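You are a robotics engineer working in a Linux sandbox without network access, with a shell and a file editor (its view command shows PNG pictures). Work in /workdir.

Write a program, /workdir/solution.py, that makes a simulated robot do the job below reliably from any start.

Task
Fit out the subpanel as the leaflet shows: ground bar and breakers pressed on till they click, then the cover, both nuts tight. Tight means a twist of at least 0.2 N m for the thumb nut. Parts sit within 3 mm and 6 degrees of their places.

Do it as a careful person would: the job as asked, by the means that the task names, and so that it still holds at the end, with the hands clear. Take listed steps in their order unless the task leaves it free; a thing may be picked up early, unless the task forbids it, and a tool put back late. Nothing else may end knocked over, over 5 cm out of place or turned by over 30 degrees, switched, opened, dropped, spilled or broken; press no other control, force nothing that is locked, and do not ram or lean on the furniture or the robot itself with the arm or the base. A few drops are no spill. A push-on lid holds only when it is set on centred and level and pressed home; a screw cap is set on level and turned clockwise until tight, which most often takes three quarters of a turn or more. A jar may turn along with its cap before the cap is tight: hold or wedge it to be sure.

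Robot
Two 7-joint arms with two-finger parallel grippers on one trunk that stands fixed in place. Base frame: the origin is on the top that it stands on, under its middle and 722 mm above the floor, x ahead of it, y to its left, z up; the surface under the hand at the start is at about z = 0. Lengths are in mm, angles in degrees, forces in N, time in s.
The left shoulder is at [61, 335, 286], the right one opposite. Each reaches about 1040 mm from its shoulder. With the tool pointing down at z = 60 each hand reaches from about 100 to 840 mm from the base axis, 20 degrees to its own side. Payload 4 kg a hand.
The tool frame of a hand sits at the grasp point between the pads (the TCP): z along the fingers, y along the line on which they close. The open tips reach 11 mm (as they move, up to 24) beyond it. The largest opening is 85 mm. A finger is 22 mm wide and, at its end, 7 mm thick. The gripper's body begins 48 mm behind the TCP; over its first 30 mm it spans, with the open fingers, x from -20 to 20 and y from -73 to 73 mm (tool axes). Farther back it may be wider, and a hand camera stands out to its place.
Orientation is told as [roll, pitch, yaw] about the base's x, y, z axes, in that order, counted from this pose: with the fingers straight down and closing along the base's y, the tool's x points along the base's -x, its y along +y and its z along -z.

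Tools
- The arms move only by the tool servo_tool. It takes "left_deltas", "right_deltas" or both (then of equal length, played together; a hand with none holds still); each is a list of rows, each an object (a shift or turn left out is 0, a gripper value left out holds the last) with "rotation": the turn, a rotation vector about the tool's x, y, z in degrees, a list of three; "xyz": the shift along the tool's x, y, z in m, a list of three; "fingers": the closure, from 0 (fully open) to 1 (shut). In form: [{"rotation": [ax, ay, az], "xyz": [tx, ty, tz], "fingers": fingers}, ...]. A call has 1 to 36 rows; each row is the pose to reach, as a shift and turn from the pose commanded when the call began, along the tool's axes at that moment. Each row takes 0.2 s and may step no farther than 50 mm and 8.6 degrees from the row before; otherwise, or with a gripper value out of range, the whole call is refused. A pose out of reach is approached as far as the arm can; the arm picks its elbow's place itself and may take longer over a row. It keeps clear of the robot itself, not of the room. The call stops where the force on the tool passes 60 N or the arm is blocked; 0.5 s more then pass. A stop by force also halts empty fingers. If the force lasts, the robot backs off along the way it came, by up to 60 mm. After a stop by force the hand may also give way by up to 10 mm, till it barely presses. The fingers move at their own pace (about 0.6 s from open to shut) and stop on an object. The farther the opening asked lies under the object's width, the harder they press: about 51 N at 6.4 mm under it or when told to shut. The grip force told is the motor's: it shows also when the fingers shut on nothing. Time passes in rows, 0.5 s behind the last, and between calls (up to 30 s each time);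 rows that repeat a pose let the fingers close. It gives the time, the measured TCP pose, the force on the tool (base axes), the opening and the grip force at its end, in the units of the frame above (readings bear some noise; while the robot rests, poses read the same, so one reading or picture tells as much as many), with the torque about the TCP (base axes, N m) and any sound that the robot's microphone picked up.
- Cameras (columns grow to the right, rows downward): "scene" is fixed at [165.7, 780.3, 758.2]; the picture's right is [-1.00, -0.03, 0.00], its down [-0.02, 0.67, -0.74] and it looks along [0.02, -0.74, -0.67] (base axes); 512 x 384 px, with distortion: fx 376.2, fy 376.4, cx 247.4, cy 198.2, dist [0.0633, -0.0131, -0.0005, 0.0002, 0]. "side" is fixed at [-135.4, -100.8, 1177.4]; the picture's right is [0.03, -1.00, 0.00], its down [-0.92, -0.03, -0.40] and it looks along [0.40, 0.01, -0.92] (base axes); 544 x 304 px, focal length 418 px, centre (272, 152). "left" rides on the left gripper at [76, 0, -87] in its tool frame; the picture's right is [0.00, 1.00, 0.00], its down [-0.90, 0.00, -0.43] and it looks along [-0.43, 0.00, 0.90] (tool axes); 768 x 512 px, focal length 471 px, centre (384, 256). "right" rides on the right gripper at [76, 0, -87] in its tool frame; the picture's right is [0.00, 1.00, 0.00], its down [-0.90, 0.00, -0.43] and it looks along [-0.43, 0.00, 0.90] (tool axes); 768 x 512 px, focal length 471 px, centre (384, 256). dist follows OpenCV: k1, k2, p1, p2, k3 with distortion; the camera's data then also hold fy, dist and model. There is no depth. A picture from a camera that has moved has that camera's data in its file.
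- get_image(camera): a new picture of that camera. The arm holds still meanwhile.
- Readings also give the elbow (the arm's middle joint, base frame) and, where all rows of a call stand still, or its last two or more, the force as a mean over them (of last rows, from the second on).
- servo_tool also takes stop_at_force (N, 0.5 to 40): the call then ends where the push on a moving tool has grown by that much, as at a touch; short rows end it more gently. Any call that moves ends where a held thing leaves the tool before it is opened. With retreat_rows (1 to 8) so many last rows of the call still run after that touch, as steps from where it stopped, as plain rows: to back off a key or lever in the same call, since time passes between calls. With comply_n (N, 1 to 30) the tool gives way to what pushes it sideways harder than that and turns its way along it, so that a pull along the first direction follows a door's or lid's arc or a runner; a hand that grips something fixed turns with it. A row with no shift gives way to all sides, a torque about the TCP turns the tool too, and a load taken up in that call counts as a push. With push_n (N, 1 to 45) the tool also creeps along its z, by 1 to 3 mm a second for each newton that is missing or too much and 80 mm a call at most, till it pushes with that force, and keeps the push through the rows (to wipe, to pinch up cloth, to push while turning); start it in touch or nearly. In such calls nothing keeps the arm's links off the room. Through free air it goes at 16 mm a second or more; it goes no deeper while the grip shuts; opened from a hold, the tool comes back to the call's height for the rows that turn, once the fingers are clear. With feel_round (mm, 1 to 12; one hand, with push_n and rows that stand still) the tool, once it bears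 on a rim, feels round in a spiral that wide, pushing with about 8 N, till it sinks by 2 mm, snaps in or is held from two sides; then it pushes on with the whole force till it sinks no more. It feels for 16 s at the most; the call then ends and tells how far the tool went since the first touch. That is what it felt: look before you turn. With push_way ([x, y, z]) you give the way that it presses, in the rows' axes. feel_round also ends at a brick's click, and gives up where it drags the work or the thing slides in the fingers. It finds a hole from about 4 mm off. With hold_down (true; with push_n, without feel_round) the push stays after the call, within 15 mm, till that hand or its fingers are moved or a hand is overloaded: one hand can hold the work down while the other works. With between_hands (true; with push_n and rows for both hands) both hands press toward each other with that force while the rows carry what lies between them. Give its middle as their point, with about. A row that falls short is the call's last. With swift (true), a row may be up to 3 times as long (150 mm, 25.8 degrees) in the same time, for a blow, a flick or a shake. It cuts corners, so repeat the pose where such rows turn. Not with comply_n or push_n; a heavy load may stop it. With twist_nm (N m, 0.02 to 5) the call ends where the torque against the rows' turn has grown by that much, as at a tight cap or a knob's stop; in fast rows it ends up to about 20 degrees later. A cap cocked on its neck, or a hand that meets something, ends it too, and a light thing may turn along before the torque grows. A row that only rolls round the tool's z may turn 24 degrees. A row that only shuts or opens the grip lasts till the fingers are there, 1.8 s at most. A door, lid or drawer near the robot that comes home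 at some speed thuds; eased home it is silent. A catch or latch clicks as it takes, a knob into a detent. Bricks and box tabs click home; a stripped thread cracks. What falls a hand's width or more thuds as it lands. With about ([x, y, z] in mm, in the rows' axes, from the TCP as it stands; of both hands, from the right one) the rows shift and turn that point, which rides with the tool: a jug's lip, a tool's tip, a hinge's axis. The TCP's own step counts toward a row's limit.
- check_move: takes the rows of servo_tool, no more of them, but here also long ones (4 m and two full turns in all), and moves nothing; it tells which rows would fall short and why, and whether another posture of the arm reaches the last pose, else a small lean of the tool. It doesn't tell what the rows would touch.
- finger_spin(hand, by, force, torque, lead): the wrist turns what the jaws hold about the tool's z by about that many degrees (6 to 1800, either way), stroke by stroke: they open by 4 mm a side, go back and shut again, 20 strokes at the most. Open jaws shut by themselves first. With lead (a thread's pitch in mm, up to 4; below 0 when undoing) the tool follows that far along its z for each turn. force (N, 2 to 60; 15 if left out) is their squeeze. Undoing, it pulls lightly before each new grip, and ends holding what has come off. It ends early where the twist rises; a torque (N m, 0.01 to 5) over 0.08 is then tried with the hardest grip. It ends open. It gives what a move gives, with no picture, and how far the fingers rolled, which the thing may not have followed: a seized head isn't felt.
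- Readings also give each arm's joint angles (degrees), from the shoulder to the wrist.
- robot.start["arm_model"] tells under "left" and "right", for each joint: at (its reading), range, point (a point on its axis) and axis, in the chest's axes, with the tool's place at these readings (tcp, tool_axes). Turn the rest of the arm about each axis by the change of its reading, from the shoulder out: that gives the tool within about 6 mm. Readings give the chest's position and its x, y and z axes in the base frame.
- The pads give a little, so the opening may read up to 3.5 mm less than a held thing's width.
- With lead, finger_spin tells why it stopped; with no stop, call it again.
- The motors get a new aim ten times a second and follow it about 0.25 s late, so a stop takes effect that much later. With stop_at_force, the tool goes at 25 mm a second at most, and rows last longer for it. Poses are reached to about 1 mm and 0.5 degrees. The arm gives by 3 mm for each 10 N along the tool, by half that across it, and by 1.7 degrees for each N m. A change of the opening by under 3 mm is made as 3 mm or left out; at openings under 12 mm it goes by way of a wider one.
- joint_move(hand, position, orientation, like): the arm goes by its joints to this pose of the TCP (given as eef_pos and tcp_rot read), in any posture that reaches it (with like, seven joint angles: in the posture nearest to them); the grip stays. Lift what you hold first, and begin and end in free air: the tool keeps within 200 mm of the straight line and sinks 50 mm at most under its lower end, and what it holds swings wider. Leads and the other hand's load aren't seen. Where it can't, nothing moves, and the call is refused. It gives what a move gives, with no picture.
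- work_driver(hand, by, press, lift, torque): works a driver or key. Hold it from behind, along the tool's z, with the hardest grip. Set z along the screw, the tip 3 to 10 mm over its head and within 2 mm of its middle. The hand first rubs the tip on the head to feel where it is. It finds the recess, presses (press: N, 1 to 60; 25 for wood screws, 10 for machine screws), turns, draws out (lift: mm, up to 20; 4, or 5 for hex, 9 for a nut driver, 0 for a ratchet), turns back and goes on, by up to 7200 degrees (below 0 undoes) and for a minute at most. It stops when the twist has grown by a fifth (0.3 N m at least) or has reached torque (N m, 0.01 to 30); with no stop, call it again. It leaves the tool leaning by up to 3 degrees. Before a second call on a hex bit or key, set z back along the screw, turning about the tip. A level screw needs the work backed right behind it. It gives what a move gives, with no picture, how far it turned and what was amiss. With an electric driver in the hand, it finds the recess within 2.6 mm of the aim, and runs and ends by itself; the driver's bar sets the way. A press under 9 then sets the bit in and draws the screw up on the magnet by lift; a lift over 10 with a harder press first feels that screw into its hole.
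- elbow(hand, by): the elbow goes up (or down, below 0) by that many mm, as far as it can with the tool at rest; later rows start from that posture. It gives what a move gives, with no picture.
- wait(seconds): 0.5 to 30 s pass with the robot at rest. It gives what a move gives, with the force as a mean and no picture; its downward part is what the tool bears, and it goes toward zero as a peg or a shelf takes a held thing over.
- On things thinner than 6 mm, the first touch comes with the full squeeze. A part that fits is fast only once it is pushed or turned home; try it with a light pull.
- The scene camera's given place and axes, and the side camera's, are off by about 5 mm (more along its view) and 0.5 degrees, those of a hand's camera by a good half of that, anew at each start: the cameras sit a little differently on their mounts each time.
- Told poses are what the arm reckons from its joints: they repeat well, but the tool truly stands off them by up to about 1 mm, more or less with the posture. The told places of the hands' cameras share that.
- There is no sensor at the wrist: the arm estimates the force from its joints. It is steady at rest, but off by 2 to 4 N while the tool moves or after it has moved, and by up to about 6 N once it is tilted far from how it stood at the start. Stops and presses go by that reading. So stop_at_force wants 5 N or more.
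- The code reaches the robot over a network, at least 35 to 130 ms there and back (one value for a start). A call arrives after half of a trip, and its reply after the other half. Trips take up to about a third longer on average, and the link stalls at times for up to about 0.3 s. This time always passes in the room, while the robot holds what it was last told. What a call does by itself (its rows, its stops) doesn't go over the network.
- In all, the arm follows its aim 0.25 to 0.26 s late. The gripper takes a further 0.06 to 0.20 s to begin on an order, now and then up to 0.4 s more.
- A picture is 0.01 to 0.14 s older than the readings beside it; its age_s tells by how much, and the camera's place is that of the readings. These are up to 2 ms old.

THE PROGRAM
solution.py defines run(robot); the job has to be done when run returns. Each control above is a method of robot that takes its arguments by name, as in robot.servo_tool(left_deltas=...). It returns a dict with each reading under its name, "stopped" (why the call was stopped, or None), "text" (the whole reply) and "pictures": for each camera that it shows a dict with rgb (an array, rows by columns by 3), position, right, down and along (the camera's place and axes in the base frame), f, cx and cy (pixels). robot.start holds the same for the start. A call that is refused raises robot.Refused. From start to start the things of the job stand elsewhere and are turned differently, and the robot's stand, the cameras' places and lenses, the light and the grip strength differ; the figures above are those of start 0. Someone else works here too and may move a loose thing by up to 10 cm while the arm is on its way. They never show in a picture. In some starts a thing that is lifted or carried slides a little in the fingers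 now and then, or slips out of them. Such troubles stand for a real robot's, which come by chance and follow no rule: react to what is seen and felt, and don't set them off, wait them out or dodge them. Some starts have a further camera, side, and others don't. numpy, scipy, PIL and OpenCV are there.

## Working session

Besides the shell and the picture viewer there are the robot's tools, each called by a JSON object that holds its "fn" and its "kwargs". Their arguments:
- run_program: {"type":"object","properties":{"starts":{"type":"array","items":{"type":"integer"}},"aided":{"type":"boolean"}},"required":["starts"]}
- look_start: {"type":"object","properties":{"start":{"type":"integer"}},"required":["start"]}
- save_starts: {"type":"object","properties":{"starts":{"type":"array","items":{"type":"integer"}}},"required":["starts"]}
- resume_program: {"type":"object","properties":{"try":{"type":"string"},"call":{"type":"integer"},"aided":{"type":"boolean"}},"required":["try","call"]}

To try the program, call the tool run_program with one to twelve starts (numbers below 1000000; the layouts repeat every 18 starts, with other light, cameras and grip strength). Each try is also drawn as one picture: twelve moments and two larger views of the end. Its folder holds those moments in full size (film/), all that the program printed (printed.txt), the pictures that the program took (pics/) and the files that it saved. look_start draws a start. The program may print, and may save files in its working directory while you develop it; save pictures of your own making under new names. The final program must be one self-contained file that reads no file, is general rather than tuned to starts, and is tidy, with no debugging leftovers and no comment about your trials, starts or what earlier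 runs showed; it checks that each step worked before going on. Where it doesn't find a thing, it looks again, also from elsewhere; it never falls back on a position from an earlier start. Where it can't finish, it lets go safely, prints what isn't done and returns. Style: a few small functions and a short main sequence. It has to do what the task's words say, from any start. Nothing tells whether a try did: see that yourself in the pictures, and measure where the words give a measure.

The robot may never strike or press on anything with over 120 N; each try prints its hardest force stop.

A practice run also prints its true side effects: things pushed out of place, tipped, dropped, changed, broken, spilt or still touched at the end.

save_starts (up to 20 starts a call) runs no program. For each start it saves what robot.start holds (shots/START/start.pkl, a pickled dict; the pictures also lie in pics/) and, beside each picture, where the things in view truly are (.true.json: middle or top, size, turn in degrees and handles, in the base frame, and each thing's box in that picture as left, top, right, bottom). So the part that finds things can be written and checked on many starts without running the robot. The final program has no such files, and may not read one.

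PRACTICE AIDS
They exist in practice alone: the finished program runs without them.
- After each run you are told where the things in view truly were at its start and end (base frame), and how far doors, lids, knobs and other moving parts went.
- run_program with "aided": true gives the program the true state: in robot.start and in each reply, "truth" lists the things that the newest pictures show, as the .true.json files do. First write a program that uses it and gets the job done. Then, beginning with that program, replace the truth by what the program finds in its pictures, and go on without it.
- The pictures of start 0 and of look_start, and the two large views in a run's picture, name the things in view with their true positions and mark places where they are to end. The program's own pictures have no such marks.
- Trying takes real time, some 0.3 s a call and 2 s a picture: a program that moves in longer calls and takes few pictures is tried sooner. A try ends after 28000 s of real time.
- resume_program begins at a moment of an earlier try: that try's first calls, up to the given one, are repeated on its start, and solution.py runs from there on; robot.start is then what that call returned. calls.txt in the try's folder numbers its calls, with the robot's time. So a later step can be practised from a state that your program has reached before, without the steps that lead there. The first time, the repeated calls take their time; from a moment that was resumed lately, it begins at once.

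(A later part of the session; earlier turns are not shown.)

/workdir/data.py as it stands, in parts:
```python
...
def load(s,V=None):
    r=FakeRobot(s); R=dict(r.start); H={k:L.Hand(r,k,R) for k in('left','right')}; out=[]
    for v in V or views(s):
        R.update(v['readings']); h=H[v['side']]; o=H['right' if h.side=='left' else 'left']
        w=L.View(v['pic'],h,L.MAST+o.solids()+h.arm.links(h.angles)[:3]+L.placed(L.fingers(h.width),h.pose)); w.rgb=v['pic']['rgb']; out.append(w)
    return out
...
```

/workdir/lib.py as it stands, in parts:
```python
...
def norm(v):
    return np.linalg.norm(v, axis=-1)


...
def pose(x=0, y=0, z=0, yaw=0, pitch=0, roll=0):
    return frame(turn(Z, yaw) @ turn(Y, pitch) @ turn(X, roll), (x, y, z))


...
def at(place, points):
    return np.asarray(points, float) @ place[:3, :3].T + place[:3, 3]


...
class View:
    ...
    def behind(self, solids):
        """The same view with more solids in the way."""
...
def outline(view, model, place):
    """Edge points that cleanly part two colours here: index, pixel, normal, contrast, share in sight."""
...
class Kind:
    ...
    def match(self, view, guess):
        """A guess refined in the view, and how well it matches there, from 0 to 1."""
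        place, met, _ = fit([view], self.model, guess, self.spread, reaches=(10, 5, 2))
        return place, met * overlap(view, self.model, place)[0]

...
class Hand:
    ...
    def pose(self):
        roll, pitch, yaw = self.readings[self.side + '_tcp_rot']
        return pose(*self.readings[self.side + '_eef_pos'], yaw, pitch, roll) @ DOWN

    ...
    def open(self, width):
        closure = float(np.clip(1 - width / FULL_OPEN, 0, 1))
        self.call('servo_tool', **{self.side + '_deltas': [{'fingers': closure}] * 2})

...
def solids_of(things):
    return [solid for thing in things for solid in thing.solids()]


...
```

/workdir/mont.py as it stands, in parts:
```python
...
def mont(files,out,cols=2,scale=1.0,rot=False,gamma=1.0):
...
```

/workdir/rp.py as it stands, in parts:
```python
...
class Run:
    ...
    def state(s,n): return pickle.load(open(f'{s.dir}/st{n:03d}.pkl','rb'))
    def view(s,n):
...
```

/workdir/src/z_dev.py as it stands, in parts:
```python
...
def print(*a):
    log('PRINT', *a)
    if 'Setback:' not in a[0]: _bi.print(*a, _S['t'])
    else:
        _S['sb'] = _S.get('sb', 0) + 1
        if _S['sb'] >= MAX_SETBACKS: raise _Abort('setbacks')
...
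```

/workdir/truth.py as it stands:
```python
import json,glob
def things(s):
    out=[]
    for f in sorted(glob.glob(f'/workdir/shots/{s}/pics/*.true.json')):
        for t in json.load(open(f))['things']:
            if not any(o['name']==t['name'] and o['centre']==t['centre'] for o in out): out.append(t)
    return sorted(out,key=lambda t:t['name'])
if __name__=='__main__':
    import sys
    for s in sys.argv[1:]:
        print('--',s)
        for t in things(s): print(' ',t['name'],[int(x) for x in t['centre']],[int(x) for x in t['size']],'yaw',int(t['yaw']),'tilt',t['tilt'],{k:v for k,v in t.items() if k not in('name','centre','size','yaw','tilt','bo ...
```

```bash
cd /workdir; cat mock.py; ls runs | tail -30
```

```text
"""Crude offline stand-in for the robot, to shake out logic errors. usage: mock.py START [drop_rate]"""
import os; os.environ['OMP_NUM_THREADS']=os.environ['OPENBLAS_NUM_THREADS']='1'
import sys,pickle,runpy,numpy as np,cv2
import lib as L
from lib import pose,at,inv,norm,screw
K={k.name:k for k in [*L.BREAKERS.values(),L.BAR,L.NUT,L.COVER,L.BOX]}
def rgb_of(c):
    b,rg,gb=L.SHADES[c]; g=4.85+b-(rg-gb)/3; return np.exp([g+rg,g,g-gb])-12
class Mock:
    class Refused(Exception): pass
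    def __init__(s,st,drop=0,move=0):
        s.start=pickle.load(open(f'/workdir/shots/{st%18}/start.pkl','rb')); s.R={k:v for k,v in s.start.items() if k.startswith(('left_','right_','time'))}
        s.H={k:L.Hand(s,k,s.R) for k in('left','right')}; s.rng=np.random.default_rng(st); s.drop=drop; s.move=move
        s.box,leaf,top,_,_,loose=pickle.load(open(f'/workdir/sv/sv{st%18}.pkl','rb'))
        s.T=[L.Thing(K[n],P) for n,P in loose]; s.leaf=L.Model(leaf); s.top=top
        s.held={k:None for k in s.H}; s.cmd={k:h.pose for k,h in s.H.items()}; s.fixed=[]
    def set(s,side,P,ang=None):
        h=s.H[side]
        if ang is None: ang=h.arm.follow(h.angles[None],P)[0][0]
        s.R[side+'_joint angles']=list(ang); s.R[side+'_eef_pos']=list(P[:3,3]); s.R[side+'_tcp_rot']=list(L.Rotation.from_matrix((P@L.DOWN)[:3,:3]).as_euler('xyz',degrees=True))
        if s.held[side]: t,rel=s.held[side]; t.place=P@rel
    def reply(s,dt,stopped=None,text=''):
        s.R['time_s']+=dt; return dict(s.R,stopped=stopped,text=text,pictures={})
    def floor(s,t):
        m=at(inv(s.box),t.middle)
        if abs(m[0])<150 and abs(m[1])<90: return {L.BAR:4,L.COVER:66,L.NUT:73.3 if abs(m[0])>120 else 2.5}.get(t.kind,17 if m[1]<10 else 2.5)
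        return 0
    def fall(s,side):
        t,_=s.held[side]; s.held[side]=None; s.R[side+'_width']=0.
        if t.kind is not L.COVER:
            P=pose(*(t.middle+s.rng.normal(0,15,3))[:2],yaw=s.rng.uniform(0,360))@t.kind.rests[s.rng.integers(len(t.kind.rests))]; t.place=P
        else: t.place=L.levelled(t.place)
        t.place=t.kind.raised(t.place,s.floor(t)); print('MOCK drop',t.kind.name,t.middle.round(),s.R['time_s'])
    def joint_move(s,hand,position,orientation,like):
        h=s.H[hand]; d=np.abs(h.angles-like).max(); P=pose(*position,*orientation[::-1])@L.DOWN; s.set(hand,P,np.array(like)); s.cmd[hand]=P
        if s.held[hand] and s.rng.random()<s.drop: s.fall(hand); return s.reply(1,'the held thing left the tool')
        if not s.held[hand] and s.rng.random()<s.move:
            t=min((t for t in s.T if t not in s.fixed),key=lambda t:norm(t.middle-position))
            for _ in range(30):
                P=pose(*s.rng.uniform(-70,70,2))@t.place; others=L.Body(L.solids_of([u for u in s.T if u is not t]+[L.Thing(L.BOX,s.box)])+L.MAST)
                if others.distance(at(P,t.kind.skin)).min()>20: t.place=P; print('MOCK moved',t.kind.name); break
        return s.reply(d/20+.7)
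    def servo_tool(s,left_deltas=None,right_deltas=None,stop_at_force=None,**k):
        side,rows=('left',left_deltas) if left_deltas else ('right',right_deltas); assert 1<=len(rows)<=36
        base=s.cmd[side]; prev=np.zeros(6); text=''; h=s.H[side]
        for r in rows:
            st=np.r_[np.array(r.get('xyz',[0,0,0]))*1000,r.get('rotation',[0,0,0])]
            if norm((st-prev)[:3])>50 or norm((st-prev)[3:])>8.6: raise s.Refused('row too long')
            prev=st; P=s.cmd[side]=base@screw(st); F=0
            if s.held[side]:
                t,rel=s.held[side]; pen=s.floor(t)-at(P@rel,t.kind.model.corners)[:,2].min()
                if pen>0:
                    P=pose(z=pen)@P; F=3*pen
                    if F>20 and t not in s.fixed and s.floor(t)>0: s.fixed.append(t); text='heard: snap'
            s.set(side,P); s.R[side+'_contact_force']=[0,0,F]
            if stop_at_force and F>stop_at_force: return s.reply(2,"stopped: on the row's line")
            if 'fingers' in r:
                w=85*(1-r['fingers']); inside=None
                if s.held[side]:
                    if w>h.width+1: t=s.held[side][0]; s.held[side]=None; t.place=t.kind.raised(t.place,s.floor(t)) if t not in s.fixed else t.place
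                    else: w=h.width
                elif w<h.width:
                    g=np.array([(x,y,z) for x in(-10,0,10) for y in np.arange(-h.width/2,h.width/2,.25) for z in np.arange(-15,L.tip_reach(h.width)+2,2)])
                    for t in s.T:
                        m=t.kind.model.distance(at(inv(t.place)@P,g))<=0
                        if m.any() and np.ptp(g[m,1])>w:
                            w=np.ptp(g[m,1]); mid=(g[m,1].max()+g[m,1].min())/2
                            if t not in s.fixed: s.held[side]=(t,pose(y=-mid)@inv(P)@t.place); s.set(side,P)
                            break
                s.R[side+'_width']=w
        return s.reply(.2*len(rows)+.6,text=text)
    def wait(s,seconds): return s.reply(seconds)
    def check_move(s,**k): return s.reply(0)
    def finger_spin(s,hand,by,force=15,torque=None,lead=0):
        h=s.H[hand]
        if not s.held[hand]: return s.reply(3,'the grip shut on nothing')
        t=s.held[hand][0]; P=s.cmd[hand]=pose(z=-5.3)@h.pose; s.set(hand,P); s.held[hand]=None; s.fixed.append(t); s.R[hand+'_width']=34
        return s.reply(170,'the twist at the wrist rose to the torque asked for')
    def get_image(s,camera):
        C=s.H[camera].pose@L.CAMERA; f=471.4; W,H=768,512; uv=np.indices((W,H)).transpose(2,1,0).astype(float)
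        rays=np.dstack([(uv-[383.5,255.5])/f,np.ones((H,W))])@C[:3,:3].T; o=C[:3,3]
        d=np.where(rays[...,2]<-1e-3,-o[2]/np.minimum(rays[...,2],-1e-3),1e5); g=o+rays*d[...,None]
        mask=np.zeros((400,400),np.uint8); cv2.fillConvexPoly(mask,np.int32((s.top+1200)/6),1); mask=cv2.dilate(mask,np.ones((5,5)))
        ij=np.clip((g[...,:2]+1200)/6,0,399).astype(int); im=np.where(mask[ij[...,1],ij[...,0]][...,None]>0,rgb_of('wood'),rgb_of('grey'))
        h=s.H[camera]; fing=L.Model([(r,'black') for r,_ in L.fingers(h.width)])
        for m,P in [(t.kind.model,t.place) for t in s.T]+[(L.BOX.model,s.box),(s.leaf,np.eye(4)),(fing,h.pose)]:
            c=at(inv(C)@P,m.corners)
            if c[:,2].max()<5: continue
            px=c[:,:2]/np.maximum(c[:,2:],5)*f+[383.5,255.5]; (x0,y0),(x1,y1)=np.clip(px.min(0)-2,0,[W,H]).astype(int),np.clip(px.max(0)+2,0,[W,H]).astype(int)
            for y in range(y0,y1,40):
                w=np.s_[y:min(y+40,y1),x0:x1]; r=rays[w]
                if not r.size: continue
                dd,k=m.cast(at(inv(P),o),r.reshape(-1,3)@P[:3,:3]); dd=dd.reshape(r.shape[:2]); hit=dd<d[w]
                col=np.array([rgb_of(c) for c in m.colours])[k].reshape(r.shape); im[w][hit]=col[hit]; d[w][hit]=dd[hit]
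        im=np.clip(cv2.GaussianBlur(im,(0,0),.6)+s.rng.normal(0,1.5,im.shape),0,255).astype(np.uint8); s.last=im
        return dict(stopped=None,text='',pictures={camera:dict(rgb=im,position=list(o),right=list(C[:3,0]),down=list(C[:3,1]),along=list(C[:3,2]),f=f,cx=384,cy=256)})
if __name__=='__main__':
    st=int(sys.argv[1]); d=f'/tmp/mock/m_start{st}'; os.makedirs(d,exist_ok=True); os.chdir(d)
    m=Mock(st,*map(float,sys.argv[2:])); runpy.run_path('/workdir/solution.py')['run'](m)
    print('fixed',len(m.fixed),[(t.kind.name[:4],at(inv(m.box),t.place[:3,3]).round(1).tolist()) for t in m.fixed])
010_start13
010_start14
010_start15
010_start16
010_start17
010_start9
011_start12
011_start3
012_start0
012_start12
012_start19
012_start22
012_start28
012_start3
012_start38
012_start41
012_start50
012_start51
012_start60
012_start8
013_start0
013_start12
013_start19
013_start28
013_start3
013_start38
013_start41
013_start50
013_start60
013_start8
```

```bash
cd /workdir; for d in runs/013_* runs/012_*; do echo "== $d picks $(grep -c PLAN $d/log.txt) end $(tail -1 $d/log.txt | cut -c1-14)"; grep -n "left the tool\|thud" $d/log.txt | cut -c1-150 | sed 's/, / /g'; done; python3 -c "
import pickle;s=pickle.load(open('shots/0/start.pkl','rb'));print(s['arm_model']['left']['range'])"
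```

```text
== runs/013_start0 picks 2 end    272 c143 EN
== runs/013_start12 picks 15 end   1100 c550 EN
== runs/013_start19 picks 15 end   1100 c552 EN
== runs/013_start28 picks 11 end   1102 c504 EN
323:   578 c269     joint l [343.3 -194.4 204.0 -1.0 1.7 137.7] F [-0.2 -0.9 -3.7] w 0.0  stopped (left hand): the held thing left the tool; th
324:   578 c269 PRINT Setback: the left arm was stopped: stopped (left hand): the held thing left the tool; the commanded pose is now the measured one
385:   691 c318     joint r [316.3 318.2 241.9 29.3 -2.6 -29.6] F [-0.3 -1.7 -0.8] w 0.0  stopped (right hand): the held thing left the tool; t
386:   691 c318 PRINT Setback: the right arm was stopped: stopped (right hand): the held thing left the tool; the commanded pose is now the measured o
== runs/013_start3 picks 10 end    708 c379 EN
410:   669 c340     servo l [596.7 35.6 127.1 -0.1 45.1 121.7] F [-1.0 1.5 -1.9] w 85.0   ['heard: thud']
== runs/013_start38 picks 5 end    794 c296 EN
249:   560 c198     servo l [248.4 120.8 67.3 -0.7 -14.0 -178.9] F [-1.6 0.7 3.5] w 0.0 {'stop_at_force': 8} stopped in row 20 (left hand): the
== runs/013_start41 picks 4 end    544 c277 EN
== runs/013_start50 picks 0 end    190 c88 END
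== runs/013_start60 picks 7 end   1102 c505 EN
346:   571 c281     joint l [281.2 664.1 231.6 -27.1 41.3 153.1] F [-0.8 -1.1 0.6] w 8.3  stopped (left hand): the held thing left the tool; th
347:   571 c281 PRINT Setback: the left arm was stopped: stopped (left hand): the held thing left the tool; the commanded pose is now the measured one
== runs/013_start8 picks 17 end   1100 c531 EN
311:   558 c259     joint l [554.8 -189.1 363.4 -14.3 -37.6 8.0] F [1.9 -1.6 -1.6] w 19.2  stopped (left hand): the held thing left the tool; t
312:   558 c259 PRINT Setback: the left arm was stopped: stopped (left hand): the held thing left the tool; the commanded pose is now the measured one
545:   949 c454     servo l [300.7 90.9 118.3 -0.0 0.1 -135.3] F [2.4 -0.2 0.2] w 27.6  stopped in row 5 (left hand): the held thing left the t
546:   949 c454 PRINT Setback: the left hand did not arrive: stopped in row 5 (left hand): the held thing left the tool; the commanded pose is now the
== runs/012_start0 picks 0 end    163 c77 END
== runs/012_start12 picks 0 end    186 c85 END
== runs/012_start19 picks 0 end    162 c78 END
== runs/012_start22 picks 0 end    186 c85 END
== runs/012_start28 picks 0 end    145 c70 END
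== runs/012_start3 picks 0 end    172 c77 END
== runs/012_start38 picks 0 end    169 c76 END
== runs/012_start41 picks 0 end    167 c77 END
== runs/012_start50 picks 0 end    188 c81 END
== runs/012_start51 picks 0 end    162 c77 END
== runs/012_start60 picks 0 end    190 c89 END
== runs/012_start8 picks 0 end    186 c81 END
[[-175.0, 175.0], [-126.0, 126.0], [-175.0, 175.0], [2.0, 145.0], [-175.0, 175.0], [-117.0, 117.0], [-175.0, 175.0]]
```

```bash
cd /workdir; for s in 8 28 38 60; do echo "== $s"; grep "PLAN\|HELD\|PRINT\|left the tool\|LOWER\|snap" runs/013_start$s/log.txt | sed 's/, / /g; s/  */ /g; s/\.0//g' | cut -c1-105; done | head -190
```

```text
== 8
 188 c87 PLAN ground bar right w32 lean 45/45 cost 405 [247.4 83.8 7.6 90 0 158.7] -> [318.9 -101.1 60 -4
 246 c99 HELD grou met 0.79 moved [1.1 -0.5 -1.8 -1 -0.4 -1.7]
 255 c104 HELD grou met 0.61 moved [-3 -0.4 -0.8 -0.6 3.5 0.1]
 266 c110 LOWER grou gap 1.89 off [-1.9 0.4 -0.1 -0 0.1 -0]
 271 c113 PLAN ground bar left w12 lean 45/45 cost 225 [318.9 -101.1 60 -45 90 0] -> [270 180 0 0 0 180] 
 286 c119 PRINT Setback: the ground bar does not lie as expected.
 290 c121 PLAN ground bar right w12 lean 30/60 cost 270 [323.1 -108.1 60 -48.1 90 0] -> [270 -180 0 0 0 1
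 315 c131 HELD grou met 0.64 moved [-8.5 1 -2.8 0.6 2.7 0.2]
 327 c136 HELD grou met 0.73 moved [-0.8 -0.3 0.8 -0.1 -0.2 -0.1]
 336 c140 LOWER grou gap -25 off [0.5 0.3 -2 0.1 -0.2 -0]
 342 c143 PLAN ground bar left w12 lean 0/0 cost 48 [270 -180 0 0 0 180] -> SEAT [580.9 50.6 3.7 -0 0.1 1
 368 c155 HELD grou met 0.77 moved [-11.3 1.3 -0.2 0.6 -1.6 -0.3]
 371 c157 HELD grou met 0.77 moved [-0.5 -0.2 -0 -0 0.7 0]
 384 c165 LOWER grou gap 2.15 off [0.3 -0.5 2.2 -0.2 -0.2 -0.1]
 391 c172 servo l [592.1 49.6 51 0.4 0.6 179.8] F [-10 5.6 25.2] w 12 ['heard: snap']
 396 c175 PLAN 40 A breaker right w72 lean 45/45 cost 220 [172.2 -81.1 24.7 -104.7 -90 0] -> [240 -60 0 0
 423 c187 HELD 40 A met 0.68 moved [-0.9 0 1.6 -0.6 1.4 -0.1]
 435 c192 HELD 40 A met 0.67 moved [0.9 0.2 3.1 0.3 3 -0.4]
 447 c199 LOWER 40 A gap -0.83 off [0.1 -0.3 -0.8 -0.4 0.3 0.1]
 452 c202 PLAN 40 A breaker right w42 lean 0/0 cost 48 [240 -60 0 0 0 0] -> SEAT [504.5 -25.3 17 0 -0.1 -
 478 c213 HELD 40 A met 0.88 moved [-1.3 0.3 2.6 -0.4 0.4 -0.2]
 481 c215 HELD 40 A met 0.78 moved [0 -0.4 -0.4 0.1 -0 0.1]
 496 c227 LOWER 40 A gap -1.68 off [0.2 0.2 -1.7 -0 0.1 -0.2]
 504 c235 servo r [505 -25.5 87.1 -0.1 -0.1 179.8] F [-13.2 -6.8 33.8] w 42 ['heard: snap']
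 509 c238 PLAN 20 A breaker left w72 lean 60/30 cost 339 [382.7 27.8 12 -79.1 -90 0] -> [570 -210 0 0 0 1
 546 c255 HELD 20 A met 0.6 moved [0 -0.2 0.5 0.1 -1 -0.4]
 558 c259 joint l [554.8 -189.1 363.4 -14.3 -37.6 8] F [1.9 -1.6 -1.6] w 19.2 stopped (left hand): the he
 558 c259 PRINT Setback: the left arm was stopped: stopped (left hand): the held thing left the tool; the
 615 c280 PLAN 20 A breaker right w72 lean 45/45 cost 262 [423.4 -261.7 12 -62.9 -90 0] -> [420 -210 0 0 
 642 c291 HELD 20 A met 0.67 moved [0.1 1 -0.5 0.3 -0.7 -0.1]
 652 c296 HELD 20 A met 0.75 moved [0.2 -0.5 0.8 -0.2 0.5 -0.1]
 664 c303 LOWER 20 A gap -1 off [0.2 -0.2 -1 -0.2 0.1 0.2]
 669 c306 PLAN 20 A breaker right w42 lean 0/0 cost 25 [420 -210 0 0 0 0] -> SEAT [542.6 -25.4 17 0 -0.1 
 686 c315 HELD 20 A met 0.92 moved [-2.5 0.1 2.8 -0.3 0.6 -0.1]
 690 c318 HELD 20 A met 0.8 moved [-0.7 -0.3 0.1 0.1 0.2 0.3]
 703 c327 LOWER 20 A gap -2.32 off [-0.6 -0.3 -2.3 -0.2 0.2 0]
 707 c331 servo r [544.1 -25.4 87.5 -0.1 -0.8 -179.6] F [-5.2 -2.6 15.5] w 42 ['heard: snap']
 712 c334 PLAN 20 A breaker right w72 lean 45/45 cost 235 [81 -198.3 12 171 -90 0] -> [240 0 0 0 0 45] cp
 739 c346 HELD 20 A met 0.65 moved [0.3 0.3 0.2 0.6 -0.9 -0.2]
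 752 c351 HELD 20 A met 0.66 moved [0.2 -0.1 -0.1 -0.3 0.3 -0.1]
 760 c354 LOWER 20 A gap -0.44 off [-0.4 0.2 -0.4 -0.1 0.4 -0.3]
 766 c357 PLAN 20 A breaker right w42 lean 0/0 cost 46 [240 0 0 0 0 45] -> SEAT [568 -25.4 17.1 0 -0.1 -0
 782 c366 HELD 20 A met 0.91 moved [-1.9 0.5 2.2 -0.5 0.6 -0.1]
 786 c369 HELD 20 A met 0.75 moved [-0.9 -0.3 4.4 0.4 -0.8 0.8]
 801 c381 LOWER 20 A gap -2.72 off [-0.5 -0.1 -2.7 -0 0 -0.1]
 805 c385 servo r [568.8 -25.3 90.8 0 0.6 -179.4] F [-4 -2.3 15] w 42 ['heard: snap']
 827 c396 PLAN 20 A breaker right w72 lean 0/0 cost 306 [760.1 -319 12 64.8 -90 0] -> [300 7 12 90 -90 0]
 848 c405 HELD 20 A met 0.67 moved [-1.3 1 0.6 -0.1 -0.8 -0.1]
 855 c409 HELD 20 A met 0.71 moved [-0.1 0.2 -0.5 -0.1 -0 0]
 866 c415 LOWER 20 A gap -0.11 off [-0.3 -0.4 -0.3 -0.1 0.4 0.1]
 871 c418 PLAN 20 A breaker left w72 lean 45/45 cost 231 [300 7 12 90 -90 0] -> [300 90 0 0 0 45] cpu 2
 905 c431 HELD 20 A met 0.74 moved [0.3 -0.2 0 0.3 -0.9 -0.3]
 916 c436 HELD 20 A met 0.68 moved [-1.6 -0 0.1 -0.2 0.1 -0.3]
 928 c443 LOWER 20 A gap 1.78 off [-0.1 0.1 1.8 -0.1 -0.1 0.3]
 933 c446 PLAN 20 A breaker left w42 lean 0/0 cost 39 [300 90 0 0 0 45] -> SEAT [618.8 -25.5 17.2 0 -0.1 
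 949 c454 servo l [300.7 90.9 118.3 -0 0.1 -135.3] F [2.4 -0.2 0.2] w 27.6 stopped in row 5 (left hand): 
 949 c454 PRINT Setback: the left hand did not arrive: stopped in row 5 (left hand): the held thing left 
 974 c464 PLAN 20 A breaker left w72 lean 30/60 cost 278 [302.8 98.8 12 47.2 -90 0] -> [300 150 0 0 0 -90
 999 c474 HELD 20 A met 0.75 moved [-1.1 -0.8 0.6 0.4 -0.3 0.1]
 1014 c480 HELD 20 A met 0.82 moved [0.9 0.6 0.1 -0.3 -0 0.3]
 1026 c487 LOWER 20 A gap -1.19 off [0 -0.3 -1.2 -0.2 -0.1 0]
 1031 c490 PLAN 20 A breaker right w42 lean 0/0 cost 46 [300 150 0 0 0 -90] -> SEAT [618.8 -25.5 17.2 0 -
 1053 c501 HELD 20 A met 0.85 moved [-2 0.7 2.5 0.3 0.6 0.6]
 1064 c506 HELD 20 A met 0.78 moved [-0.9 0.1 5.1 -0 1.8 -0.6]
 1078 c518 LOWER 20 A gap -2.81 off [0.7 0.4 -2.8 0.1 0.3 0.1]
 1085 c525 servo r [617.4 -25.3 91.9 0.3 -2.5 -0.1] F [-4.3 -1.1 26.1] w 42 ['heard: snap']
 1090 c528 PLAN 15 A breaker left w72 lean 0/0 cost 257 [567.6 117.9 12 -104.3 -90 0] -> [300 -7 12 -90 -
== 28
 151 c78 PLAN 40 A breaker right w72 lean 45/45 cost 290 [-73.9 174.1 24.7 168.8 -90 0] -> [420 300 0 0 0
 208 c91 HELD 40 A met 0.61 moved [-1.9 -0.9 1.2 0.7 0.4 0.9]
 219 c96 PRINT Setback: joint_move was refused: it found no way there; nothing moved.
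 239 c103 LOWER 40 A gap -18 off [-0.3 0.3 -1 -0.1 0.3 0]
 248 c109 PLAN 40 A breaker right w42 lean 0/0 cost 147 [-89.8 180.1 0 0 0 0.3] -> SEAT [266.9 -162.3 16.
 266 c117 HELD 40 A met 0.88 moved [-1.6 -0.1 2.8 0.3 0.4 0.2]
 269 c119 HELD 40 A met 0.79 moved [0.1 0.1 -0.3 -0 -0 -0.1]
 281 c127 LOWER 40 A gap -1.54 off [0.7 0.1 -1.5 -0.1 0 0.3]
 286 c132 servo r [266.5 -162.3 87.4 0.1 -0.4 -44.6] F [-1.7 -7.3 33.8] w 42.2 ['heard: snap']
 291 c135 PLAN 20 A breaker left w72 lean 30/60 cost 362 [278.1 176.6 12 -133.9 -90 0] -> [390 300 0 0 0 
 320 c148 HELD 20 A met 0.73 moved [-1.1 0.4 1 0.3 -0.5 0.4]
 340 c157 HELD 20 A met 0.73 moved [-6.8 0 2.7 -0.2 0.4 0]
 349 c160 LOWER 20 A gap -1.63 off [-0.2 -0.7 -1.6 -0 0.1 -0.1]
 354 c163 PLAN 20 A breaker left w42 lean 0/0 cost 36 [390 300 0 0 0 -135] -> SEAT [293.9 -189.2 16.3 0.1
 381 c176 HELD 20 A met 0.9 moved [-2.5 0.8 3 -0.4 0.7 0.1]
 394 c182 HELD 20 A met 0.77 moved [-1 0.3 0.4 0.2 0.3 0.4]
 407 c191 LOWER 20 A gap -2.27 off [-1.3 -0.8 -2.2 -0.2 0.4 0.2]
 412 c196 servo l [294.9 -189.4 87.3 -0.1 -0.8 135.8] F [-6.6 10.3 19.6] w 42.2 ['heard: snap']
 417 c199 PLAN 20 A breaker right w72 lean 0/0 cost 429 [436.8 -27.2 12 75.3 -90 0] -> [367 240 12 0 -90 
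 452 c213 HELD 20 A met 0.77 moved [-1.3 -0.6 1.6 -0.1 -0.9 0]
 471 c220 HELD 20 A met 0.77 moved [0.1 -0.2 0.1 0 -0 0]
 479 c223 LOWER 20 A gap -1.45 off [-1.4 0.3 0.2 -0.1 -0.1 -0.1]
 484 c226 PLAN 20 A breaker right w72 lean 30/60 cost 373 [367 240 12 0 -90 0] -> [390 300 0 0 0 -135] cp
 500 c234 HELD 20 A met 0.71 moved [-1.1 -0.2 1.6 -0.3 -0.5 0.6]
 513 c240 HELD 20 A met 0.7 moved [-0 0.4 -0.1 0.4 -0.2 -0]
 525 c247 LOWER 20 A gap -1.69 off [-0.3 0.1 -1.7 -0.2 0.1 0.1]
 530 c250 PLAN 20 A breaker left w42 lean 0/0 cost 36 [390 300 0 0 0 -135] -> SEAT [311.8 -207.2 16.3 0.1
 565 c264 HELD 20 A met 0.9 moved [-2.1 0.7 2.9 -0.3 0.7 0.1]
 578 c269 joint l [343.3 -194.4 204 -1 1.7 137.7] F [-0.2 -0.9 -3.7] w 0 stopped (left hand): the held th
 578 c269 PRINT Setback: the left arm was stopped: stopped (left hand): the held thing left the tool; the
 610 c284 PLAN 20 A breaker right w72 lean 0/0 cost 448 [193.1 78.7 12 -66.7 -90 0] -> [367 240 12 0 -90 
 646 c297 HELD 20 A met 0.74 moved [-0.9 0.4 0.8 0.5 0.3 0.3]
 651 c300 HELD 20 A met 0.74 moved [0.2 0.2 0.1 -0.2 -0.3 -0.2]
 660 c303 LOWER 20 A gap -0.9 off [-0.9 0.8 -0.2 0.1 0.1 -0.3]
 664 c306 PLAN 20 A breaker right w72 lean 30/60 cost 372 [367 240 12 0 -90 0] -> [390 300 0 0 0 -135] cp
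 687 c316 HELD 20 A met 0.71 moved [-1.2 -0.2 1.6 -0.4 -0.3 0.6]
 691 c318 joint r [316.3 318.2 241.9 29.3 -2.6 -29.6] F [-0.3 -1.7 -0.8] w 0 stopped (right hand): the he
 691 c318 PRINT Setback: the right arm was stopped: stopped (right hand): the held thing left the tool; t
 892 c408 PLAN 20 A breaker right w72 lean 30/30 cost 469 [301.1 419.2 12 -88.4 90 0] -> [236.2 423.8 12 
 922 c420 HELD 20 A met 0.76 moved [0.3 -0 1 0 -0.6 -0.5]
 925 c422 HELD 20 A met 0.77 moved [0.3 -0.1 -0.7 -0 0.5 0.1]
 937 c429 LOWER 20 A gap -06 off [0.1 -0.8 0.3 0 0 -0.2]
 941 c432 PLAN 20 A breaker left w72 lean 45/45 cost 407 [236.2 423.8 12 -135 90 0] -> [270 330 0 0 0 90]
 985 c449 HELD 20 A met 0.73 moved [-0.1 1.1 0.1 -0.4 -0.7 0.4]
 1005 c456 PRINT Setback: joint_move was refused: it found no way there; nothing moved.
== 38
 168 c82 PLAN cover right w12 lean 3/0 cost 67 [322.2 -477.2 9.6 -1.6 2.2 -74.9] -> SEAT [250.5 -130.1 66
 230 c95 HELD cove met 0.84 moved [-0.7 0.9 0.6 0.3 0.2 -0]
 236 c98 HELD cove met 0.75 moved [-0.2 0.2 -0.1 -0.1 -0.2 0.1]
 243 c102 LOWER cove gap 14 off [-0.1 -0.3 1.1 -0.2 0.1 0.1]
 247 c105 PLAN thumb nut right w26 lean 0/0 cost 103 [117.9 103.5 -0 0 0 -11.6] -> SEAT [250.9 -0.9 68.2 
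 265 c114 PRINT Setback: the fingers missed the thumb nut.
 267 c115 PLAN thumb nut right w26 lean 0/0 cost 104 [115.9 105.1 -0 0 0 -9.9] -> SEAT [250.9 -0.9 68.2 0
 276 c120 PRINT Setback: the thumb nut does not lie as expected.
 276 c120 PLAN thumb nut left w26 lean 0/0 cost 58 [453.4 65.4 -0 0 0 11.6] -> SEAT [250.9 -0.9 68.2 0 -0
 300 c131 HELD thum met 0.82 moved [0.6 -0.2 -1.5 -1.2 -2.8 2.4]
 305 c134 HELD thum met 0.75 moved [0.1 0.4 -0.3 -0.6 0.8 2.9]
 310 c137 LOWER thum gap 14.98 off [-0.2 0.2 15 0.1 -0.1 -0]
 311 c139 HELD thum met 0.78 moved [0.2 0.3 0.2 0 -0 1.9]
 319 c146 LOWER thum gap 14.73 off [-0.4 0.3 14.7 -0 0 -0.1]
 320 c148 HELD thum met 0.78 moved [-0.5 -0.2 0.3 0.2 -0.1 1.1]
 328 c155 LOWER thum gap 14.44 off [0.4 -0.4 14.4 -0.1 0.3 -0.2]
 329 c157 HELD thum met 0.8 moved [0.2 -0 -0.5 0.2 -0.2 0.8]
 336 c163 LOWER thum gap 14.92 off [0.6 -0.1 14.9 0.1 0.1 0]
 337 c165 HELD thum met 0.8 moved [0 0.2 0.1 -0 -0.1 0.7]
 344 c172 LOWER thum gap 14.77 off [0.6 -0.2 14.8 0 0.1 -0.1]
 345 c174 HELD thum met 0.78 moved [0.1 0.2 0.2 0.1 -0.1 0.5]
 354 c181 LOWER thum gap 6.37 off [0.1 -0.5 6.4 -0 0.1 -0.1]
 534 c185 PRINT Setback: the thumb nut did not come tight: the twist at the wrist rose to the torque aske
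 534 c185 PLAN thumb nut left w26 lean 15/15 cost 264 [119.7 47 -0 0 0 -4] -> [240 120 0 0 0 0] cpu 2
 553 c194 HELD thum met 0.79 moved [-1.3 0.3 1.2 -0.7 -1.3 0.6]
 555 c196 HELD thum met 0.82 moved [-0.4 0.2 -0.1 0.2 0.2 0.5]
 560 c198 servo l [248.4 120.8 67.3 -0.7 -14 -178.9] F [-1.6 0.7 3.5] w 0 {'stop_at_force': 8} stopped in
 560 c198 PRINT Setback: the thumb nut slipped out.
 794 c296 PRINT Setback: no thumb nut can be reached.
 794 c296 PRINT Setback: no thumb nut can be reached.
 794 c296 PRINT Setback: no thumb nut can be reached.
 794 c296 PRINT Setback: no thumb nut can be reached.
== 60
 190 c95 PLAN 20 A breaker left w72 lean 30/60 cost 202 [369.2 399 12 170.4 -90 0] -> [570 570 0 0 0 -135
 243 c107 HELD 20 A met 0.7 moved [-0.4 -0.3 0.7 1.1 0.9 0.4]
 256 c113 HELD 20 A met 0.73 moved [0.8 0.5 -0.1 -0.5 -1.2 0.1]
 269 c120 LOWER 20 A gap 2.27 off [-0.2 -0.4 2.3 -0.4 0.4 0.1]
 273 c123 PLAN 20 A breaker left w42 lean 0/0 cost 55 [570 570 0 0 0 -135] -> SEAT [273.1 158.2 16.2 0.1 
 296 c134 HELD 20 A met 0.89 moved [-2.1 0.3 2.9 0.5 0.6 0]
 303 c137 HELD 20 A met 0.77 moved [-0.9 -0 0.5 -0.1 0.4 -0.4]
 315 c145 LOWER 20 A gap -2.13 off [1.9 0.4 -2.1 0.1 -0.5 0.1]
 318 c148 servo l [274.2 158.2 87.2 0.3 -0.8 -90.3] F [-3.3 -5.8 22.4] w 42.1 ['heard: snap']
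 323 c151 PLAN 20 A breaker left w72 lean 45/45 cost 223 [66.4 429.6 12 -158.7 -90 0] -> [390 450 0 0 0 -
 339 c159 HELD 20 A met 0.68 moved [-0 0.6 0.7 -0.2 -0.6 -0.2]
 352 c165 HELD 20 A met 0.68 moved [-2.2 -0.8 0.6 0.1 0 0]
 364 c171 LOWER 20 A gap 1.3 off [1 0.3 1.4 0.1 0.4 0]
 370 c174 PLAN 20 A breaker left w42 lean 0/0 cost 46 [390 450 0 0 0 -45] -> SEAT [273.1 132.8 16.2 0.1 0
 392 c184 HELD 20 A met 0.86 moved [-2 0.6 2.9 0.4 0.6 0.2]
 398 c188 HELD 20 A met 0.77 moved [-0.4 -0.2 0.3 -0.1 0.2 -0.5]
 402 c190 LOWER 20 A gap 58.97 off [-0 0.5 59 -0.3 0.3 0.1]
 404 c192 HELD 20 A met 0.78 moved [0.3 0.2 0 0 0 -0.1]
 407 c194 LOWER 20 A gap 58.94 off [0.3 0.1 58.9 -0.1 0.2 0.2]
 408 c196 HELD 20 A met 0.77 moved [-0.3 -0.2 -0 -0 0 0.2]
 412 c198 LOWER 20 A gap 597 off [0.2 0.3 59.1 -0.1 0.2 -0]
 413 c200 HELD 20 A met 0.75 moved [0.1 0 -0 0.1 0.1 -0.1]
 416 c202 LOWER 20 A gap 59.19 off [0.2 -0.4 59.2 -0.2 0.2 0.1]
 417 c204 HELD 20 A met 0.76 moved [-0.2 0 -0.1 0 0.1 0.1]
 421 c206 LOWER 20 A gap 599 off [0.1 0.4 59.1 -0.3 0.3 -0]
 422 c208 HELD 20 A met 0.75 moved [0.1 0.4 0.2 0.1 -0.1 -0.1]
 425 c210 LOWER 20 A gap 58.88 off [-0.2 -0.7 58.9 0.1 0.1 0.1]
 426 c211 PRINT Setback: the 20 A breaker does not go into its place.
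 452 c219 LOWER 20 A gap -3.24 off [0.1 -0.3 -3.2 -0.2 0.1 0.2]
 467 c227 PLAN 20 A breaker right w42 lean 0/0 cost 71 [146.4 29 0 0 0 -0.2] -> SEAT [273.1 132.8 16.2 0.
 497 c239 HELD 20 A met 0.88 moved [-2.2 0.6 2.6 0.4 0.4 -0]
 504 c243 HELD 20 A met 0.76 moved [-0.6 -0.6 0.8 -0.1 0.1 -0.4]
 508 c245 LOWER 20 A gap 58.86 off [0.4 0.1 58.9 0.1 0.1 -0]
 508 c247 HELD 20 A met 0.75 moved [-0.1 -0.1 0.2 0 0.1 0.1]
 512 c249 LOWER 20 A gap 58.45 off [0.1 0.1 58.4 0.1 0.2 -0.1]
 513 c251 HELD 20 A met 0.76 moved [-0.1 -0.1 -0.1 0.1 0 -0.2]
 522 c255 LOWER 20 A gap -2.3 off [0.3 0.1 -2.3 -0 0.1 0]
 527 c260 servo r [273.5 133.7 87 0.1 -0.5 -90.3] F [-1.3 -9.2 23.1] w 42.1 ['heard: snap']
 531 c263 PLAN 20 A breaker left w72 lean 45/45 cost 372 [297.5 646.9 12 -2.2 -90 0] -> [390 450 0 0 0 -4
 568 c280 HELD 20 A met 0.64 moved [-0.3 -0.1 0.5 0.7 -0.6 -0.4]
 571 c281 joint l [281.2 664.1 231.6 -27.1 41.3 153.1] F [-0.8 -1.1 0.6] w 8.3 stopped (left hand): the h
 571 c281 PRINT Setback: the left arm was stopped: stopped (left hand): the held thing left the tool; the
```

```bash
cd /workdir; cat t12.py; cat mont.py; sed -n 1,200p data.py | head -40
python3 t12.py 013_start12:62 013_start12:80 013_start8:34 013_start19:29
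```

```text
from rp import *
import sys,mont
ims=[]
for a in sys.argv[1:]:
    run,n=a.split(':'); r=Run(run); v=r.view(int(n)); h=v.hand; t=h.held; P0=h.pose@t.place
    r.bench.picture=lambda h:v; 
    try: L.look_at_held(r.bench,h)
    except L.Setback as e: print(e)
    P1=h.pose@t.place; print(a,L.step_between(np.eye(4),inv:=t.place@np.linalg.inv(np.linalg.inv(h.pose)@P0)))
    im=(255*(v.rgb[...,::-1]/255.)**.7).astype(np.uint8).copy()
    for P,c in ((P0,(255,0,255)),(P1,(0,255,255))):
        for p in L.outline(v,t.kind.model,P)[1]: cv2.circle(im,tuple(np.round(p).astype(int)),1,c,-1)
    ims.append(im[:,100:668])
mont.mont(ims,'v/m.png',3)
import cv2,numpy as np,sys
def mont(files,out,cols=2,scale=1.0,rot=False,gamma=1.0):
    ims=[]
    for f in files:
        im=cv2.imread(f) if isinstance(f,str) else f
        if rot: im=im[::-1,::-1]
        if scale!=1: im=cv2.resize(im,None,fx=scale,fy=scale,interpolation=cv2.INTER_AREA if scale<1 else cv2.INTER_CUBIC)
        if gamma!=1: im=(255*(im/255.)**gamma).astype(np.uint8)
        ims.append(im)
    h=max(i.shape[0] for i in ims); w=max(i.shape[1] for i in ims)
    ims=[cv2.copyMakeBorder(i,0,h-i.shape[0],0,w-i.shape[1],cv2.BORDER_CONSTANT) for i in ims]
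    while len(ims)%cols: ims.append(np.zeros_like(ims[0]))
    cv2.imwrite(out,np.vstack([np.hstack(ims[j:j+cols]) for j in range(0,len(ims),cols)]))
if __name__=='__main__':
    import argparse
    a=argparse.ArgumentParser(); a.add_argument('files',nargs='+'); a.add_argument('-c',type=int,default=2); a.add_argument('-s',type=float,default=1); a.add_argument('-r',action='store_true'); a.add_argument('-g',type=float,default=1); a.add_argument('-o',default='/workdir/v/m.png')
    a=a.parse_args(); mont(a.files,a.o,a.c,a.s,a.r,a.g)
import pickle,glob,numpy as np,re,json
from truth import things
def views(s,pat=None):
    return [pickle.load(open(f,'rb')) for f in sorted(glob.glob(pat or f'/workdir/runs/0{"09" if s<9 else "10"}_start{s}/view*.pkl'))]
KIND={'forty amp breaker':'green','twenty amp breaker':'red','fifteen amp breaker':'blue','ground bar':'bar','thumb nut':'nut','panel cover':'cover','subpanel leaflet':'leaflet','batten rest':'rest'}
def truth(s): return [(KIND[t['name']],np.array(t['centre']),t['yaw'],t['tilt']) for t in things(s%18)]
import lib as L
class FakeRobot:
    def __init__(s,st): s.start=pickle.load(open(f'/workdir/shots/{st%18}/start.pkl','rb'))
def load(s,V=None):
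    r=FakeRobot(s); R=dict(r.start); H={k:L.Hand(r,k,R) for k in('left','right')}; out=[]
    for v in V or views(s):
        R.update(v['readings']); h=H[v['side']]; o=H['right' if h.side=='left' else 'left']
        w=L.View(v['pic'],h,L.MAST+o.solids()+h.arm.links(h.angles)[:3]+L.placed(L.fingers(h.width),h.pose)); w.rgb=v['pic']['rgb']; out.append(w)
    return out
PAL=np.array([(110,180,220),(0,0,0),(90,90,90),(200,200,200),(0,0,255),(0,200,0),(255,0,0)],np.uint8)
def labimg(v):
    import cv2
    im=PAL[v.labels].copy(); m=cv2.resize(np.isfinite(v.clear).astype(np.uint8),(768,512),interpolation=cv2.INTER_NEAREST)>0; im[m]=im[m]//2+np.array([100,0,100],np.uint8); return im
def draw(v,model,P,s=4,gamma=.7,size=None):
    import cv2
    im=cv2.resize(v.rgb[...,::-1],None,fx=s,fy=s,interpolation=cv2.INTER_CUBIC); im=(255*(im/255.)**gamma).astype(np.uint8)
    idx,uv,n,_,_=L.outline(v,model,P); pts,px,nn,_=L.find_edges(v,model,P,2)
    for p in uv: cv2.circle(im,tuple(np.round((p+.5)*s-.5).astype(int)),2,(255,0,255),-1)
    for p in px: cv2.circle(im,tuple(np.round((p+.5)*s-.5).astype(int)),1,(0,255,255),-1)
    c=v.project(L.at(P,model.corners))[0]; lo=np.clip(c.min(0)-8,0,[700,450])*s; hi=(c.max(0)+8)*s
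    im=im[int(lo[1]):int(hi[1]),int(lo[0]):int(hi[0])]
    if size: f=size/max(im.shape[:2]); im=cv2.resize(im,None,fx=f,fy=f,interpolation=cv2.INTER_AREA)
    return im
013_start12:62 [-1.74  0.35  3.66 -0.2   0.22  0.11]
013_start12:80 [-2.49 -0.55  3.26 -0.27  0.37 -0.18]
013_start8:34 [-1.3   0.27  2.62 -0.37  0.36 -0.16]
013_start19:29 [-1.74 -0.03  2.79  0.32  0.46  0.  ]
```

```bash
cd /workdir; cat > t13.py <<'E'
from rp import *
import sys,mont
ims=[]
for a in sys.argv[1:]:
    run,n=a.split(':'); r=Run(run); v=r.view(int(n)); h=v.hand; t=h.held; P0=h.pose@t.place
    im=(255*(v.rgb[...,::-1]/255.)**.6).astype(np.uint8).copy(); s=2
    im=cv2.resize(im,None,fx=s,fy=s,interpolation=cv2.INTER_CUBIC)
    for p in L.outline(v,t.kind.model,P0)[1]: cv2.circle(im,tuple(np.round((p+.5)*s-.5).astype(int)),1,(255,0,255),-1)
    ims.append(im[160:960,400:1140])
mont.mont(ims,'v/m.png',2)
E
python3 t13.py 013_start12:62 013_start19:29
```

```text
(no output)
```

View /workdir/v/m.png

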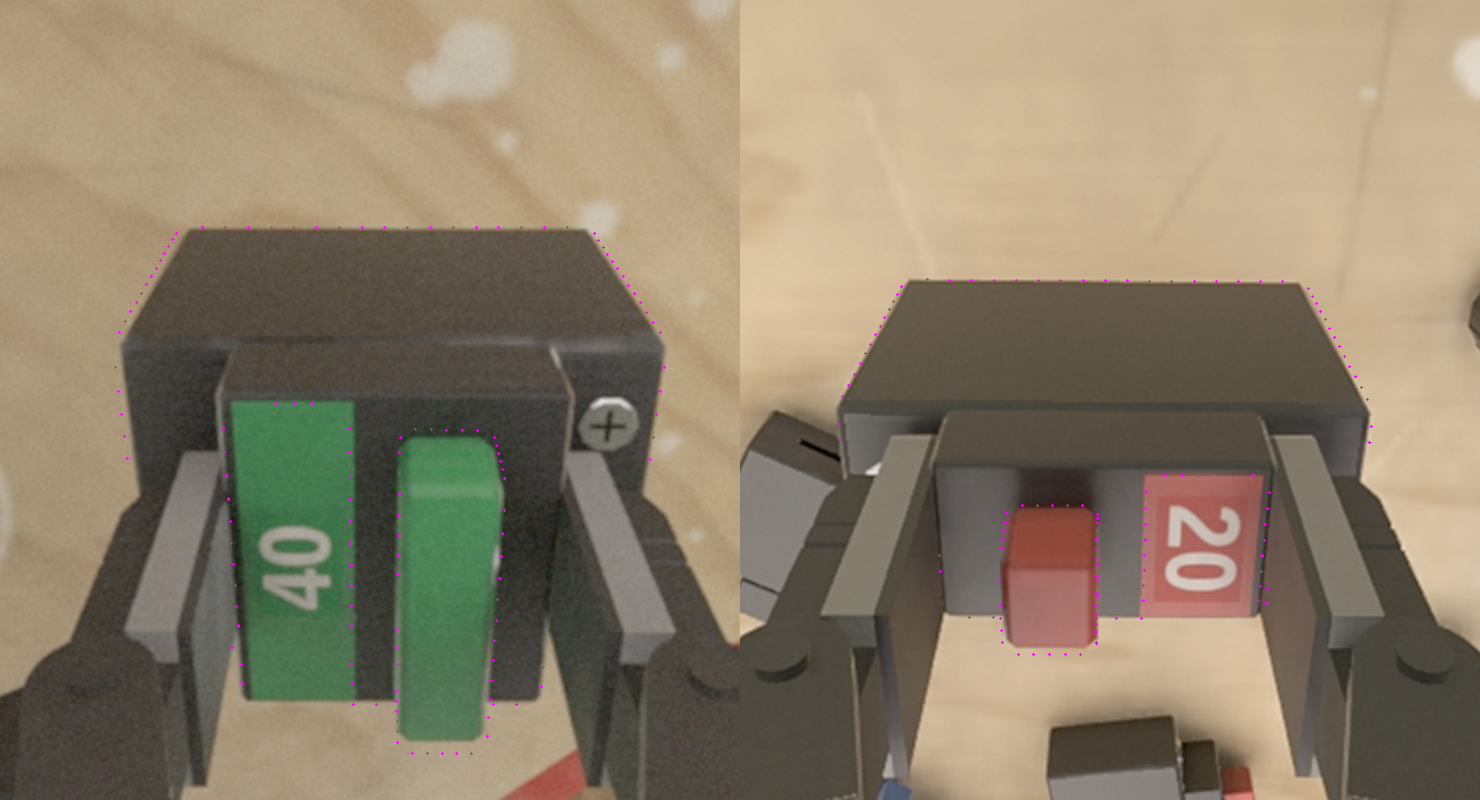

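```bash
cd /workdir; cat > dims1.py <<'E'
from rp import *
import glob,pickle
# collect breaker pictures: first look after the lift (held), and the hover look before it
out=[]
for d in sorted(glob.glob('runs/013_*')):
    r=Run(os.path.basename(d)); N=len(glob.glob(d+'/st*.pkl')); prev=None
    for n in range(1,N+1):
        st=r.state(n)
        if st['held'] and 'breaker' in st['held'][0] and prev and not prev['held']:
            v=r.view(n); h=v.hand; P=h.pose@h.held.place; k=h.held.kind; w=h.width; T=h.pose
            v.hand=type('H',(),dict(mount=h.mount))(); del v.labels
            u=r.view(n-1); cand=[t for t in r.bench.loose if t.kind is k]
            t=min(cand,key=lambda t:L.norm((t.middle-L.at(P,k.model.middle))[:2])); Q,sc=k.match(u,t.place)
            u=u.behind(L.solids_of(o for o in r.bench.loose+r.bench.fixed if o is not t)); u.hand=v.hand; del u.labels
            v.hand=u.hand=None
            out.append(dict(run=d,n=n,kind=k.name,w=w,v=v,P=P,T=T,u=u,Q=Q,sc=sc,mount=h.mount))
        prev=st
for o in out:
    for k in 'uv': o[k].tones=o[k].tones.astype(np.float16); del o[k].rgb
pickle.dump(out,open('/tmp/dims.pkl','wb')); print(len(out),[ (o['kind'][:2],round(o['w'])) for o in out])
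E
python3 dims1.py
```

```text
Traceback (most recent call last):
  File "/workdir/dims1.py", line 13, in <module>
    t=min(cand,key=lambda t:L.norm((t.middle-L.at(P,k.model.middle))[:2])); Q,sc=k.match(u,t.place)
ValueError: min() iterable argument is empty
```

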